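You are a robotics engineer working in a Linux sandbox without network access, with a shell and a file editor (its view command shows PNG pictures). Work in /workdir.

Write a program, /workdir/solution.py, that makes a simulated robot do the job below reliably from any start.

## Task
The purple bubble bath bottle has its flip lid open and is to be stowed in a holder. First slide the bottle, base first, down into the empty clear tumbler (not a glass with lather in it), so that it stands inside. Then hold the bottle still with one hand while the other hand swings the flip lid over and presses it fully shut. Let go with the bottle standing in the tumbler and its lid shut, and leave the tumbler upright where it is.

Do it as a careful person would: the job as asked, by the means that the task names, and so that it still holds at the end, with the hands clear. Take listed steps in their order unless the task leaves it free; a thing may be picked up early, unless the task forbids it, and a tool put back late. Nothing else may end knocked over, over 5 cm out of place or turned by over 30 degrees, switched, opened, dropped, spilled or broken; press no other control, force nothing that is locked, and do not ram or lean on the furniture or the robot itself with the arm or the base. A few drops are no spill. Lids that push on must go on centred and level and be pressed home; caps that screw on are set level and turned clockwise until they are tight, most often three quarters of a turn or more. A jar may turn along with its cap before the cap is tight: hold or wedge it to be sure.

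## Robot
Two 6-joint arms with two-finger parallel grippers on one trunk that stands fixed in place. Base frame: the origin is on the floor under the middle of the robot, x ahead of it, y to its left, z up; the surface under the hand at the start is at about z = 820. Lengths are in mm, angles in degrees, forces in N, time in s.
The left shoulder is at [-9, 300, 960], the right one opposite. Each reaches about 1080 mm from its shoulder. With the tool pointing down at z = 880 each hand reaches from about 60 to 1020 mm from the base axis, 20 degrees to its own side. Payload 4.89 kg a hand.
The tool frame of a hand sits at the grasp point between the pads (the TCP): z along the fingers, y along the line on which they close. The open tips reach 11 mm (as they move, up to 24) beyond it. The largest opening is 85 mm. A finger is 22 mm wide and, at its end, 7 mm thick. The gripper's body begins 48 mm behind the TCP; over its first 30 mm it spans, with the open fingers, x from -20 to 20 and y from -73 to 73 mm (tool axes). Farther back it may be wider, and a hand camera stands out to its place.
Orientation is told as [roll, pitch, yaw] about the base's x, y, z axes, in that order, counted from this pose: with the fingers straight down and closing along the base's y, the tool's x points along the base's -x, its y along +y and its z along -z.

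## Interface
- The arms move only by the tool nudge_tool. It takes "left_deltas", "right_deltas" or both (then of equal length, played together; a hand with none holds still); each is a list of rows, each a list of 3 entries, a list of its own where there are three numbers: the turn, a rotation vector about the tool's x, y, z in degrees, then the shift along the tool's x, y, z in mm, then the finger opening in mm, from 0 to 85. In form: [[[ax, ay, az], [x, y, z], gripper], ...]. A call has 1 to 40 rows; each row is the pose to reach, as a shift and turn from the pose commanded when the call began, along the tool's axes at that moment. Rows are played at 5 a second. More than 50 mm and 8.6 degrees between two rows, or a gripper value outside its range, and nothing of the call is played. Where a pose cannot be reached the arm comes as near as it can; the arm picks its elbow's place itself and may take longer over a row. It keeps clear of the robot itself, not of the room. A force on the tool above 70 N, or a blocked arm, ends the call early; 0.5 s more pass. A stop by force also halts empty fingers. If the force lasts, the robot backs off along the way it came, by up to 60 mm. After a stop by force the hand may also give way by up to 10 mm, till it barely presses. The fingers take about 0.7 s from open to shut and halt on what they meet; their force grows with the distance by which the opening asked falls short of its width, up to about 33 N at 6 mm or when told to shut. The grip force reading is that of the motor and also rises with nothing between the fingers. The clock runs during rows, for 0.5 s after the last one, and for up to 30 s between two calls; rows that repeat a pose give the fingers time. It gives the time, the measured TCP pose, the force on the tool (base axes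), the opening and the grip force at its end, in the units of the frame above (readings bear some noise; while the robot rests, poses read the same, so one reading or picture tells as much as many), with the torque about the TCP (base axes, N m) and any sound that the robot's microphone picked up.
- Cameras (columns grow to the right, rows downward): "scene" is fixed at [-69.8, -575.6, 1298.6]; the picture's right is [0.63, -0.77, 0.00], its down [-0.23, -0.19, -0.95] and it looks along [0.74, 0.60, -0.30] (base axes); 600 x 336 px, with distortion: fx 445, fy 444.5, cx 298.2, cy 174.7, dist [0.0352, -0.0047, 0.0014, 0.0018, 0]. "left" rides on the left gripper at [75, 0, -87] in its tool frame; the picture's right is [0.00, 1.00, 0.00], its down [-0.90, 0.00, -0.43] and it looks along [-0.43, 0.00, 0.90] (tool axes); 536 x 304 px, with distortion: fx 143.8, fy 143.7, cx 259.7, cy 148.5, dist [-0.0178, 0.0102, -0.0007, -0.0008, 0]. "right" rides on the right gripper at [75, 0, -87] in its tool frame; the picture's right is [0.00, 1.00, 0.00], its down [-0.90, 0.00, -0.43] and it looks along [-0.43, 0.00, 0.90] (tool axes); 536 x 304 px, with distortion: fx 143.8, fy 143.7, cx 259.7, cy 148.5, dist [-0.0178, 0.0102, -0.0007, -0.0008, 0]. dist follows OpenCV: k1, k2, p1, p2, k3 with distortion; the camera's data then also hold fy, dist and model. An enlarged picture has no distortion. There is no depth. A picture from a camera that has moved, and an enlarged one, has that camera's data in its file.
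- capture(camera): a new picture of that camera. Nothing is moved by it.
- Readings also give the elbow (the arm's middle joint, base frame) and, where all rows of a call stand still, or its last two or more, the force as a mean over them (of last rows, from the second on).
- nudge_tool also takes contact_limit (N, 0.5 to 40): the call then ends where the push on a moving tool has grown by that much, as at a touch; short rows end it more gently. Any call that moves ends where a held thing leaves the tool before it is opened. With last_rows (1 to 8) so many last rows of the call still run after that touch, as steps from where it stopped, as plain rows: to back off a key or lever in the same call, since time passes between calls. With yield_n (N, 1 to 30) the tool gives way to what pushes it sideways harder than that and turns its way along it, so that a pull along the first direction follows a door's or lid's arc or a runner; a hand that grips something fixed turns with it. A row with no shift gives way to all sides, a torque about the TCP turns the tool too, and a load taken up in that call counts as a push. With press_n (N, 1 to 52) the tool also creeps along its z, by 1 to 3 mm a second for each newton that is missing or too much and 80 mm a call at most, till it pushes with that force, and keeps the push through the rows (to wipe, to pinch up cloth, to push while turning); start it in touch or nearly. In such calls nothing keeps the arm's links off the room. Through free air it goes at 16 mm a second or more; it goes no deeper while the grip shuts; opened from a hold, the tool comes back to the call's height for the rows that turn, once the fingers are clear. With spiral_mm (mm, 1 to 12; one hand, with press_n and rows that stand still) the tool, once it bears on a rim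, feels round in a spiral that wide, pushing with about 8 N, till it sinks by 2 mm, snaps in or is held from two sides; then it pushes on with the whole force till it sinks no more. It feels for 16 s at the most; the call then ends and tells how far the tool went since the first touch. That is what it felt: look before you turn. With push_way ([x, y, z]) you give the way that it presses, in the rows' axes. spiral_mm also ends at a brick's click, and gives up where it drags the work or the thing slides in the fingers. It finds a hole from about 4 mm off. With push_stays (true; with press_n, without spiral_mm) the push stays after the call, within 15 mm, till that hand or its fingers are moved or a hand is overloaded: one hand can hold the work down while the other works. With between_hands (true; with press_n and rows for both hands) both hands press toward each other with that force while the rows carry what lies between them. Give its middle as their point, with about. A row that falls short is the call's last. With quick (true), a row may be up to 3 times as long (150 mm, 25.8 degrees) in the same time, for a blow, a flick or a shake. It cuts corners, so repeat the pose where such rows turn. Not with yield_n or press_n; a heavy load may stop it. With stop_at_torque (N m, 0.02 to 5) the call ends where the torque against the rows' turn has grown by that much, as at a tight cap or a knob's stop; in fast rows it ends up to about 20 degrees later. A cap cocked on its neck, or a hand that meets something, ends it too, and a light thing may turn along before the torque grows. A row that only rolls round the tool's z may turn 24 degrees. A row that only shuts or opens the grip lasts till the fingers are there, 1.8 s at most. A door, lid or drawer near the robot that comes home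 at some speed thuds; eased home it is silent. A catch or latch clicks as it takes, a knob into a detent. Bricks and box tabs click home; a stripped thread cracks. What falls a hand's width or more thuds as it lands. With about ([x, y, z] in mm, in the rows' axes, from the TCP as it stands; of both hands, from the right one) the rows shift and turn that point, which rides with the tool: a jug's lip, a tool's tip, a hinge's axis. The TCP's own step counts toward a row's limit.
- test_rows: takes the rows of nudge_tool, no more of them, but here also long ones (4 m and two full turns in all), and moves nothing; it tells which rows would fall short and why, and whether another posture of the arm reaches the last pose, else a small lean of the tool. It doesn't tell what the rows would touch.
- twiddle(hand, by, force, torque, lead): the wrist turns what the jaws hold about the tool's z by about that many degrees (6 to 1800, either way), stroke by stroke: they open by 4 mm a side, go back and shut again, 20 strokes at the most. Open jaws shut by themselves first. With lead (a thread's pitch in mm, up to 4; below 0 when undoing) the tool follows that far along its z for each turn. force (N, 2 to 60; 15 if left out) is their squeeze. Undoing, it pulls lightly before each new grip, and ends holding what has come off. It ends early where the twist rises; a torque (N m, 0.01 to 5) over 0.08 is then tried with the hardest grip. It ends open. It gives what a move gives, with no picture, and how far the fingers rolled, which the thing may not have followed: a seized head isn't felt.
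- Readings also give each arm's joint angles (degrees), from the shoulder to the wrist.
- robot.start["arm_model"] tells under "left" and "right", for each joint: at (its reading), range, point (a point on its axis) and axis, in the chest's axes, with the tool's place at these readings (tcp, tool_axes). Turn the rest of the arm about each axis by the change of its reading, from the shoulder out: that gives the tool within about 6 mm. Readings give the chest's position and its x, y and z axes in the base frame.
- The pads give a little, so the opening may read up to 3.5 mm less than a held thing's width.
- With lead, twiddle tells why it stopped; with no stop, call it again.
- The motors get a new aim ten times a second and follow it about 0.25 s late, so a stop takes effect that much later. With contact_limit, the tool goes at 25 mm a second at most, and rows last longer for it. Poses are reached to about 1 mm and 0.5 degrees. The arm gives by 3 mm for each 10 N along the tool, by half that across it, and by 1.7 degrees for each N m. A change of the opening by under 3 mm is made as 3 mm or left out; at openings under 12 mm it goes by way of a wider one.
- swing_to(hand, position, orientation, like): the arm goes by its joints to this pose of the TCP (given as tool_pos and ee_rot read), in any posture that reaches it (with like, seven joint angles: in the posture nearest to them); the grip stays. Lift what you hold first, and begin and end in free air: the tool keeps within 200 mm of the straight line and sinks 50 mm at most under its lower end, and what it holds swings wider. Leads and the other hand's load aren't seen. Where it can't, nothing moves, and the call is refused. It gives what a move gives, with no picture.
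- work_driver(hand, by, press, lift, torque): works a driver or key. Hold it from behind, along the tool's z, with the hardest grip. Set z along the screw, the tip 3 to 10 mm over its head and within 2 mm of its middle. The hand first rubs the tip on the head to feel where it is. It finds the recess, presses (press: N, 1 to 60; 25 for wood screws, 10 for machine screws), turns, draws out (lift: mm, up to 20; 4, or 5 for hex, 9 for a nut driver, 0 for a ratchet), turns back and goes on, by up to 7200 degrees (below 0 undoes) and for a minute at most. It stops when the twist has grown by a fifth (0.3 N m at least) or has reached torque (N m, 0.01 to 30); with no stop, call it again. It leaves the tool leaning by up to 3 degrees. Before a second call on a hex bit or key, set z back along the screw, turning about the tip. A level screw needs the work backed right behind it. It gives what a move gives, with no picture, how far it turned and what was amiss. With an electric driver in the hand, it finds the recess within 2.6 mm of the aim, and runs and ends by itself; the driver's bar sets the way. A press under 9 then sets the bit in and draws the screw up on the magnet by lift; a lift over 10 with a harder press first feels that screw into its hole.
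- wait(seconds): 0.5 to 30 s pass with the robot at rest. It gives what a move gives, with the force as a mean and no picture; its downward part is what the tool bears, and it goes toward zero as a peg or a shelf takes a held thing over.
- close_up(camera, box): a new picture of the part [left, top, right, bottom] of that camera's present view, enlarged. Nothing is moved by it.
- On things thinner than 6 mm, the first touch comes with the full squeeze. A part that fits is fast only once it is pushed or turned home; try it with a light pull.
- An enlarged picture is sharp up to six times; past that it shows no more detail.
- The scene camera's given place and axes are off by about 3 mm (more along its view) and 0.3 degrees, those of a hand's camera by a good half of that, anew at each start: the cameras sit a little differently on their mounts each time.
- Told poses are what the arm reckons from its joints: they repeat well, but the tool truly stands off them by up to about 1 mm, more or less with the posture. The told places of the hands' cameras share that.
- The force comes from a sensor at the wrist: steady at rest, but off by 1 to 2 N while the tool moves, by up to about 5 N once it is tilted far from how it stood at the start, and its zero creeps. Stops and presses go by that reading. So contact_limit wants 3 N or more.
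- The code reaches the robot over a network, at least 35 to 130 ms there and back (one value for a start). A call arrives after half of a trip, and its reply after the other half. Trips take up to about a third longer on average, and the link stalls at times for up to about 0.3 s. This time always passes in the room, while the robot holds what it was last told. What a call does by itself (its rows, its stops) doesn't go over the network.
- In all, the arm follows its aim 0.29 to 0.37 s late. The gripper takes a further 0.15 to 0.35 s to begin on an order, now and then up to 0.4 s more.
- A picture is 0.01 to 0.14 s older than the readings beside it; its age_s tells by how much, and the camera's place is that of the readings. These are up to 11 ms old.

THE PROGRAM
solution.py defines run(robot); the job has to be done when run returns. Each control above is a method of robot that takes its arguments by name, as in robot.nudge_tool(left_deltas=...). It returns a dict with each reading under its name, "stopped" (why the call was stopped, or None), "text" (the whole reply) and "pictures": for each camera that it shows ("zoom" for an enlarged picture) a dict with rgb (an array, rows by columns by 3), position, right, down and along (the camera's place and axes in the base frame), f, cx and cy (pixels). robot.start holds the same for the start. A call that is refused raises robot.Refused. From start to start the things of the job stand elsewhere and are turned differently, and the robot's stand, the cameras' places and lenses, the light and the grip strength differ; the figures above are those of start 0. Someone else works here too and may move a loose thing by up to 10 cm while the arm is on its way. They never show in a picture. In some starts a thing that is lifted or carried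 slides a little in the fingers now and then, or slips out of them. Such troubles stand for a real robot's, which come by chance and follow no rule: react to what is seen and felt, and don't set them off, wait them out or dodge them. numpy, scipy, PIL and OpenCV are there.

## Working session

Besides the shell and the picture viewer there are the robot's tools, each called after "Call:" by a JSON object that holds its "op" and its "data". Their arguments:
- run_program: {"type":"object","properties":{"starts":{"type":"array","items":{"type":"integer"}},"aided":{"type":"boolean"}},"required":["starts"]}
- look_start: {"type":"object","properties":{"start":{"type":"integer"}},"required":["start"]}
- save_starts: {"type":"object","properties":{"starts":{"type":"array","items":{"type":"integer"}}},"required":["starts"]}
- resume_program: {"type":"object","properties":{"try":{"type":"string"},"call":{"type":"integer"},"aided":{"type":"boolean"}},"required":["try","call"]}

Start 0 reads:
t: 0.0
left_tool_pos: [379.1, 82.4, 1261.3]
left_ee_rot: [-0.1, -0.1, 0.0]
left_force: [0.0, 0.0, 0.0]
left_moment: [0.0, 0.0, 0.0]
left_finger_gap: 85.3
left_finger_force: 0.0
left_joint angles: [29.8, -4.0, 0.0, 76.3, 72.5, 90.0, 29.8]
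left_elbow: [31.2, 429.1, 1384.1]
right_tool_pos: [491.8, -346.6, 1173.5]
right_ee_rot: [0.1, -0.2, 0.0]
right_force: [0.0, 0.0, 0.0]
right_moment: [0.0, 0.0, 0.0]
right_finger_gap: 85.3
right_finger_force: 0.1
right_joint angles: [-8.3, -10.1, 0.0, 94.7, 84.8, 89.8, -8.3]
right_elbow: [-11.9, -402.1, 1378.0]
chest position: [0.1, 0.2, 960.0]
chest axes: [[1.0, 0.0002, 0.0], [-0.0002, 1.0, 0.0], [0.0, 0.0, 1.0]]
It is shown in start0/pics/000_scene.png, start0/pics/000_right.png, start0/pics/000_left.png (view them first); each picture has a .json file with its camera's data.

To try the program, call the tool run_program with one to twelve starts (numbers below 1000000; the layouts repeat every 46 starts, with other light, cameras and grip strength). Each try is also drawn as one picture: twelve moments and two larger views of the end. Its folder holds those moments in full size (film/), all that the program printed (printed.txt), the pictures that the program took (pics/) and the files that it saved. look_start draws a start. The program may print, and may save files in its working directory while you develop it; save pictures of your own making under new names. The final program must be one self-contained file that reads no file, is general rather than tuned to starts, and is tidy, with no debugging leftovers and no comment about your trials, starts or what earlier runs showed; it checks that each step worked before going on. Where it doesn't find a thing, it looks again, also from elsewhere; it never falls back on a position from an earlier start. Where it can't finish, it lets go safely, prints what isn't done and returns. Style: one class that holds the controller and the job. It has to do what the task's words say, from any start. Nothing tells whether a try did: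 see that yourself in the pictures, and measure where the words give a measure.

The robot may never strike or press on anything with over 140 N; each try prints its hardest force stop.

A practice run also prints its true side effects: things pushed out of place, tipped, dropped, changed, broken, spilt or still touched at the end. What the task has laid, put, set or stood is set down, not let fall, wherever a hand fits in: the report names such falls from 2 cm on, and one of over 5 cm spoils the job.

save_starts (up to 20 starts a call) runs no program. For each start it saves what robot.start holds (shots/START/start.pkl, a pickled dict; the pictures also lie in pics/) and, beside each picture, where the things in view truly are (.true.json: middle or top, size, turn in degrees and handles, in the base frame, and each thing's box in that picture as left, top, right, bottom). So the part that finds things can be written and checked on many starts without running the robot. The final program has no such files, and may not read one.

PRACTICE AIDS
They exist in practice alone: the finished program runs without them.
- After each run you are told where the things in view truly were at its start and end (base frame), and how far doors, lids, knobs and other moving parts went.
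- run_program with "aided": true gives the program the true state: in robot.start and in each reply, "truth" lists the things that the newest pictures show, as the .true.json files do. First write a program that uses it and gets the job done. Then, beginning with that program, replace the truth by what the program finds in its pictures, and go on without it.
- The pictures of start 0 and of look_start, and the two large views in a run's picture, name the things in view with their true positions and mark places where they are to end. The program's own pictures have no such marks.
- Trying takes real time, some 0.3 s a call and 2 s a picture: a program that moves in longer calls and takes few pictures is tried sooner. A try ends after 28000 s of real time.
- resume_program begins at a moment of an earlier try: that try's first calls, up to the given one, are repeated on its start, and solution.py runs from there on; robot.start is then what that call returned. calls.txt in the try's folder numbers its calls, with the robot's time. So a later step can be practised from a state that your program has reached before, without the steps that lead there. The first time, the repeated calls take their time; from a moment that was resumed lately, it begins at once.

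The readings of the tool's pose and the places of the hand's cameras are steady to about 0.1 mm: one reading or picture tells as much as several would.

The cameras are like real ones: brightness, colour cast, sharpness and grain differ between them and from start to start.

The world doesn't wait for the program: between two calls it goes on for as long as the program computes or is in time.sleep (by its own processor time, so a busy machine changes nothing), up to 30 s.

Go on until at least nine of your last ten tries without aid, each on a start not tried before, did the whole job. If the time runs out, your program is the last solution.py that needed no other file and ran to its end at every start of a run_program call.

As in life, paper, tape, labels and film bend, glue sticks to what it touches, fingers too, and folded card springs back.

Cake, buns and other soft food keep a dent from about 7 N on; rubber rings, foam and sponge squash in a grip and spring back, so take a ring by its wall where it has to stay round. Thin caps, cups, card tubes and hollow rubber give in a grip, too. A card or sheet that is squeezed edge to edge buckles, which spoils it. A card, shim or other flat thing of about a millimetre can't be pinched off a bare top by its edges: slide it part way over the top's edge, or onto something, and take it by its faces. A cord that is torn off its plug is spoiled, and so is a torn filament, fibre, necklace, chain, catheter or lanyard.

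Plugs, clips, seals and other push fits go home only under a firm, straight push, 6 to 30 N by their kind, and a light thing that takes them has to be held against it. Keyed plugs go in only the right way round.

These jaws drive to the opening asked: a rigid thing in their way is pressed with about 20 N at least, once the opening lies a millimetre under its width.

```bash
cd /workdir; ls -laR . | head -50; cat start0/pics/*.json; nproc; free -g; python3 -V; python3 -c "import numpy, scipy, cv2, PIL; print(numpy.__version__, scipy.__version__, cv2.__version__, PIL.__version__)"
```

```text
.:
total 16
drwxr-xr-x  4 agent agent 4096 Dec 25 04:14 .
drwxr-xr-x 22 root  root  4096 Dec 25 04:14 ..
drwxr-xr-x  2 agent agent 4096 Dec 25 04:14 pics
drwxr-xr-x  3 agent agent 4096 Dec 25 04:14 start0

./pics:
total 8
drwxr-xr-x 2 agent agent 4096 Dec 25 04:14 .
drwxr-xr-x 4 agent agent 4096 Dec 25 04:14 ..

./start0:
total 12
drwxr-xr-x 3 agent agent 4096 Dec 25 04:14 .
drwxr-xr-x 4 agent agent 4096 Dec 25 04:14 ..
drwxr-xr-x 2 agent agent 4096 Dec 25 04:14 pics

./start0/pics:
total 744
drwxr-xr-x 2 agent agent   4096 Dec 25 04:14 .
drwxr-xr-x 3 agent agent   4096 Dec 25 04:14 ..
-rw-r--r-- 1 agent agent    272 Jan  1  1970 000_left.json
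-rw-r--r-- 1 agent agent 247573 Jan  1  1970 000_left.png
-rw-r--r-- 1 agent agent    272 Jan  1  1970 000_right.json
-rw-r--r-- 1 agent agent 256451 Jan  1  1970 000_right.png
-rw-r--r-- 1 agent agent    275 Jan  1  1970 000_scene.json
-rw-r--r-- 1 agent agent 232900 Jan  1  1970 000_scene.png
{"position": [303.8, 84.0, 1348.5], "right": [-0.0016, 1.0, -0.0017], "down": [0.9019, 0.0022, 0.432], "along": [0.432, -0.0008, -0.9019], "f": 143.8, "cx": 259.7, "cy": 148.5, "fy": 143.7, "dist": [-0.0178, 0.0102, -0.0007, -0.0008, 0], "model": "radial", "age_s": 0.031}{"position": [417.0, -347.5, 1260.7], "right": [-0.0013, 1.0, 0.0018], "down": [0.9013, 0.0004, 0.433], "along": [0.433, 0.0022, -0.9013], "f": 143.8, "cx": 259.7, "cy": 148.5, "fy": 143.7, "dist": [-0.0178, 0.0102, -0.0007, -0.0008, 0], "model": "radial", "age_s": 0.026}{"position": [-69.8, -575.6, 1298.6], "right": [0.6336, -0.7737, 0.0], "down": [-0.2342, -0.1918, -0.9531], "along": [0.7374, 0.6038, -0.3027], "f": 445.0, "cx": 298.2, "cy": 174.7, "fy": 444.5, "dist": [0.0352, -0.0047, 0.0014, 0.0018, 0], "model": "radial", "age_s": 0.032}2
               total        used        free      shared  buff/cache   available
Mem:               3           0           3           0           0           3
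Swap:              0           0           0
Python 3.13.15
2.3.5 1.16.1 4.12.0 12.3.0
```

View /workdir/start0/pics/000_scene.png

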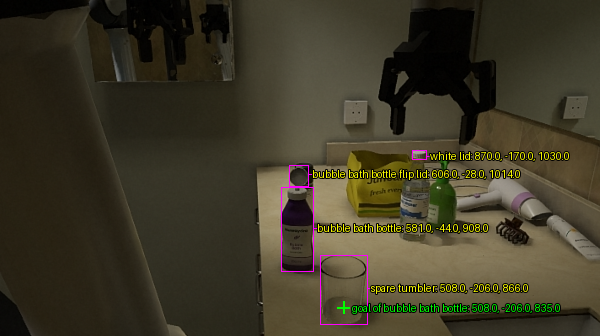

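View /workdir/start0/pics/000_right.png

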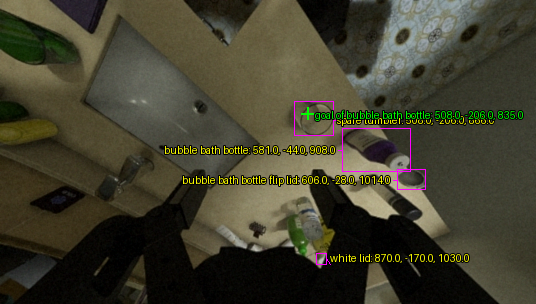

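View /workdir/start0/pics/000_left.png

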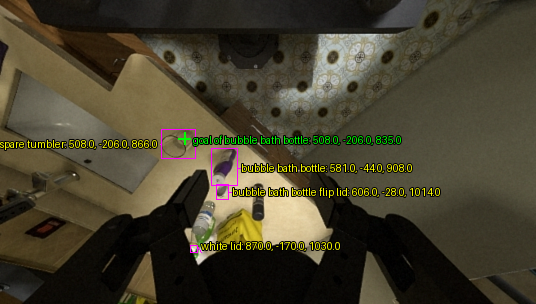

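Call:
{"op": "save_starts", "data": {"starts": [0,1,2,3,4,5,6,7,8,9,10,11,12,13,14,15,16,17,18,19]}}

```text
shots/0: start.pkl, pics/000_scene.true.json, pics/000_right.true.json, pics/000_left.true.json
shots/1: start.pkl, pics/000_scene.true.json, pics/000_right.true.json, pics/000_left.true.json
shots/2: start.pkl, pics/000_scene.true.json, pics/000_right.true.json, pics/000_left.true.json
shots/3: start.pkl, pics/000_scene.true.json, pics/000_right.true.json, pics/000_left.true.json
shots/4: start.pkl, pics/000_scene.true.json, pics/000_right.true.json, pics/000_left.true.json
shots/5: start.pkl, pics/000_scene.true.json, pics/000_right.true.json, pics/000_left.true.json
shots/6: start.pkl, pics/000_scene.true.json, pics/000_right.true.json, pics/000_left.true.json
shots/7: start.pkl, pics/000_scene.true.json, pics/000_right.true.json, pics/000_left.true.json
shots/8: start.pkl, pics/000_scene.true.json, pics/000_right.true.json, pics/000_left.true.json
shots/9: start.pkl, pics/000_scene.true.json, pics/000_right.true.json, pics/000_left.true.json
shots/10: start.pkl, pics/000_scene.true.json, pics/000_right.true.json, pics/000_left.true.json
shots/11: start.pkl, pics/000_scene.true.json, pics/000_right.true.json, pics/000_left.true.json
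shots/12: start.pkl, pics/000_scene.true.json, pics/000_right.true.json, pics/000_left.true.json
shots/13: start.pkl, pics/000_scene.true.json, pics/000_right.true.json, pics/000_left.true.json
shots/14: start.pkl, pics/000_scene.true.json, pics/000_right.true.json, pics/000_left.true.json
shots/15: start.pkl, pics/000_scene.true.json, pics/000_right.true.json, pics/000_left.true.json
shots/16: start.pkl, pics/000_scene.true.json, pics/000_right.true.json, pics/000_left.true.json
shots/17: start.pkl, pics/000_scene.true.json, pics/000_right.true.json, pics/000_left.true.json
shots/18: start.pkl, pics/000_scene.true.json, pics/000_right.true.json, pics/000_left.true.json
shots/19: start.pkl, pics/000_scene.true.json, pics/000_right.true.json, pics/000_left.true.json
```

```bash
cd /workdir; ls -R shots/0; cat shots/0/pics/000_scene.true.json; echo; python3 -c "
import pickle
s=pickle.load(open('shots/0/start.pkl','rb'))
for k,v in s.items():
    if k=='pictures':
        for c,p in v.items(): print(c,{a:(b.shape if hasattr(b,'shape') and len(b.shape)>1 else b) for a,b in p.items()})
    else: print(k,repr(v))
"
```

```text
shots/0:
pics
start.pkl

shots/0/pics:
000_left.json
000_left.png
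000_left.true.json
000_right.json
000_right.png
000_right.true.json
000_scene.json
000_scene.png
000_scene.true.json
{"time_s": 0.0, "things": [{"name": "bubble bath bottle", "centre": [581.0, -44.0, 908.0], "size": [68.0, 42.0, 175.0], "yaw": -57.0, "tilt": 0, "foot_top_z": [820.0, 995.0], "box": [281, 187, 313, 271]}, {"name": "spare tumbler", "centre": [508.0, -206.0, 866.0], "size": [80.0, 78.0, 92.0], "yaw": 61.0, "tilt": 0, "foot_top_z": [820.0, 912.0], "box": [320, 255, 367, 324]}, {"name": "bubble bath bottle flip lid", "centre": [606.0, -28.0, 1014.0], "handles": [[609.0, -26.0, 1035.0]], "moves": "turns", "axis": [-0.54, 0.84, 0.0], "pivot": [597.0, -34.0, 997.0], "now": 110.0, "shut_open": [0.0, 150.0], "box": [289, 165, 308, 186]}, {"name": "white lid", "centre": [870.0, -170.0, 1030.0], "size": [32.0, 32.0, 13.0], "yaw": -105.0, "tilt": 0, "foot_top_z": [1023.0, 1036.0], "box": [412, 150, 426, 159]}]}
stopped None
text 't: 0.0\nleft_tool_pos: [379.1, 82.4, 1261.3]\nleft_ee_rot: [-0.1, -0.1, 0.0]\nleft_force: [0.0, 0.0, 0.0]\nleft_moment: [0.0, 0.0, 0.0]\nleft_finger_gap: 85.3\nleft_finger_force: 0.0\nleft_joint angles: [29.8, -4.0, 0.0, 76.3, 72.5, 90.0, 29.8]\nleft_elbow: [31.2, 429.1, 1384.1]\nright_tool_pos: [491.8, -346.6, 1173.5]\nright_ee_rot: [0.1, -0.2, 0.0]\nright_force: [0.0, 0.0, 0.0]\nright_moment: [0.0, 0.0, 0.0]\nright_finger_gap: 85.3\nright_finger_force: 0.1\nright_joint angles: [-8.3, -10.1, 0.0, 94.7, 84.8, 89.8, -8.3]\nright_elbow: [-11.9, -402.1, 1378.0]\nchest position: [0.1, 0.2, 960.0]\nchest axes: [[1.0, 0.0002, 0.0], [-0.0002, 1.0, 0.0], [0.0, 0.0, 1.0]]'
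t 0.0
left_tool_pos [379.1, 82.4, 1261.3]
left_ee_rot [-0.1, -0.1, 0.0]
left_force [0.0, 0.0, 0.0]
left_moment [0.0, 0.0, 0.0]
left_finger_gap 85.3
left_finger_force 0.0
left_joint angles [29.8, -4.0, 0.0, 76.3, 72.5, 90.0, 29.8]
left_elbow [31.2, 429.1, 1384.1]
right_tool_pos [491.8, -346.6, 1173.5]
right_ee_rot [0.1, -0.2, 0.0]
right_force [0.0, 0.0, 0.0]
right_moment [0.0, 0.0, 0.0]
right_finger_gap 85.3
right_finger_force 0.1
right_joint angles [-8.3, -10.1, 0.0, 94.7, 84.8, 89.8, -8.3]
right_elbow [-11.9, -402.1, 1378.0]
chest position [0.1, 0.2, 960.0]
chest axes [[1.0, 0.0002, 0.0], [-0.0002, 1.0, 0.0], [0.0, 0.0, 1.0]]
scene {'position': array([ -69.8, -575.6, 1298.6]), 'right': array([ 0.6336, -0.7737,  0.    ]), 'down': array([-0.2342, -0.1918, -0.9531]), 'along': array([ 0.7374,  0.6038, -0.3027]), 'f': 445.0, 'cx': 298.2, 'cy': 174.7, 'fy': 444.5, 'dist': array([ 0.0352, -0.0047,  0.0014,  0.0018,  0.    ]), 'model': 'radial', 'age_s': 0.032, 'rgb': (336, 600, 3)}
right {'position': array([ 417. , -347.5, 1260.7]), 'right': array([-0.0013,  1.    ,  0.0018]), 'down': array([9.013e-01, 4.000e-04, 4.330e-01]), 'along': array([ 0.433 ,  0.0022, -0.9013]), 'f': 143.8, 'cx': 259.7, 'cy': 148.5, 'fy': 143.7, 'dist': array([-0.0178,  0.0102, -0.0007, -0.0008,  0.    ]), 'model': 'radial', 'age_s': 0.026, 'rgb': (304, 536, 3)}
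left {'position': array([ 303.8,   84. , 1348.5]), 'right': array([-0.0016,  1.    , -0.0017]), 'down': array([0.9019, 0.0022, 0.432 ]), 'along': array([ 4.320e-01, -8.000e-04, -9.019e-01]), 'f': 143.8, 'cx': 259.7, 'cy': 148.5, 'fy': 143.7, 'dist': array([-0.0178,  0.0102, -0.0007, -0.0008,  0.    ]), 'model': 'radial', 'age_s': 0.031, 'rgb': (304, 536, 3)}
arm_model {'left': {'at': [29.84, -3.96, 0.0, 76.3, 72.48, 90.01, 29.83], 'range': [[-170.0, 170.0], [-95.0, 112.0], [0.0, 0.0], [2.0, 164.0], [-66.0, 273.0], [-170.0, 170.0], [-175.0, 175.0]], 'point': [[60.0, 420.0, 0.0], [-8.7, 300.3, 0.0], [-8.7, 300.3, 0.0], [31.1, 428.5, 424.0], [355.1, 242.7, 542.9], [291.9, 132.5, 542.9], [378.8, 82.7, 443.1]], 'axis': [[0.0, 0.0, -1.0], [0.4975, 0.8674, 0.0], [0.0, 0.0, 0.0], [0.4975, 0.8674, 0.0], [-0.4975, -0.8674, 0.0], [0.8674, -0.4975, 0.0024], [-0.0021, 0.0011, 1.0]], 'slides': [False, False, False, False, False, False, False], 'tcp': [379.1, 82.5, 301.1], 'tool_axes': [[-1.0, 0.0001, -0.0021], [0.0001, 1.0, -0.0011], [0.0021, -0.0011, -1.0]]}, 'right': {'at': [-8.29, -10.07, 0.0, 94.69, 84.79, 89.84, -8.28], 'range': [[-170.0, 170.0], [-95.0, 112.0], [0.0, 0.0], [2.0, 164.0], [-66.0, 273.0], [-170.0, 170.0], [-175.0, 175.0]], 'point': [[60.0, -420.0, 0.0], [79.9, -283.4, 0.0], [79.9, -283.4, 0.0], [-12.5, -402.4, 418.5], [373.7, -458.7, 455.2], [392.0, -333.0, 455.2], [491.3, -347.2, 355.5]], 'axis': [[0.0, 0.0, 1.0], [0.1443, 0.9895, 0.0], [0.0, 0.0, 0.0], [0.1443, 0.9895, 0.0], [-0.1443, -0.9895, 0.0], [-0.9895, 0.1443, -0.0029], [0.0033, 0.0024, -1.0]], 'slides': [False, False, False, False, False, False, False], 'tcp': [491.8, -346.8, 213.4], 'tool_axes': [[-1.0, 0.0002, -0.0033], [0.0002, 1.0, 0.0024], [0.0033, 0.0024, -1.0]]}}
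```

Call:
{"op": "save_starts", "data": {"starts": [20,21,22,23,24,25,26,27,28,29,30,31,32,33]}}

```text
shots/20: start.pkl, pics/000_scene.true.json, pics/000_right.true.json, pics/000_left.true.json
shots/21: start.pkl, pics/000_scene.true.json, pics/000_right.true.json, pics/000_left.true.json
shots/22: start.pkl, pics/000_scene.true.json, pics/000_right.true.json, pics/000_left.true.json
shots/23: start.pkl, pics/000_scene.true.json, pics/000_right.true.json, pics/000_left.true.json
shots/24: start.pkl, pics/000_scene.true.json, pics/000_right.true.json, pics/000_left.true.json
shots/25: start.pkl, pics/000_scene.true.json, pics/000_right.true.json, pics/000_left.true.json
shots/26: start.pkl, pics/000_scene.true.json, pics/000_right.true.json, pics/000_left.true.json
shots/27: start.pkl, pics/000_scene.true.json, pics/000_right.true.json, pics/000_left.true.json
shots/28: start.pkl, pics/000_scene.true.json, pics/000_right.true.json, pics/000_left.true.json
shots/29: start.pkl, pics/000_scene.true.json, pics/000_right.true.json, pics/000_left.true.json
shots/30: start.pkl, pics/000_scene.true.json, pics/000_right.true.json, pics/000_left.true.json
shots/31: start.pkl, pics/000_scene.true.json, pics/000_right.true.json, pics/000_left.true.json
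shots/32: start.pkl, pics/000_scene.true.json, pics/000_right.true.json, pics/000_left.true.json
shots/33: start.pkl, pics/000_scene.true.json, pics/000_right.true.json, pics/000_left.true.json
```

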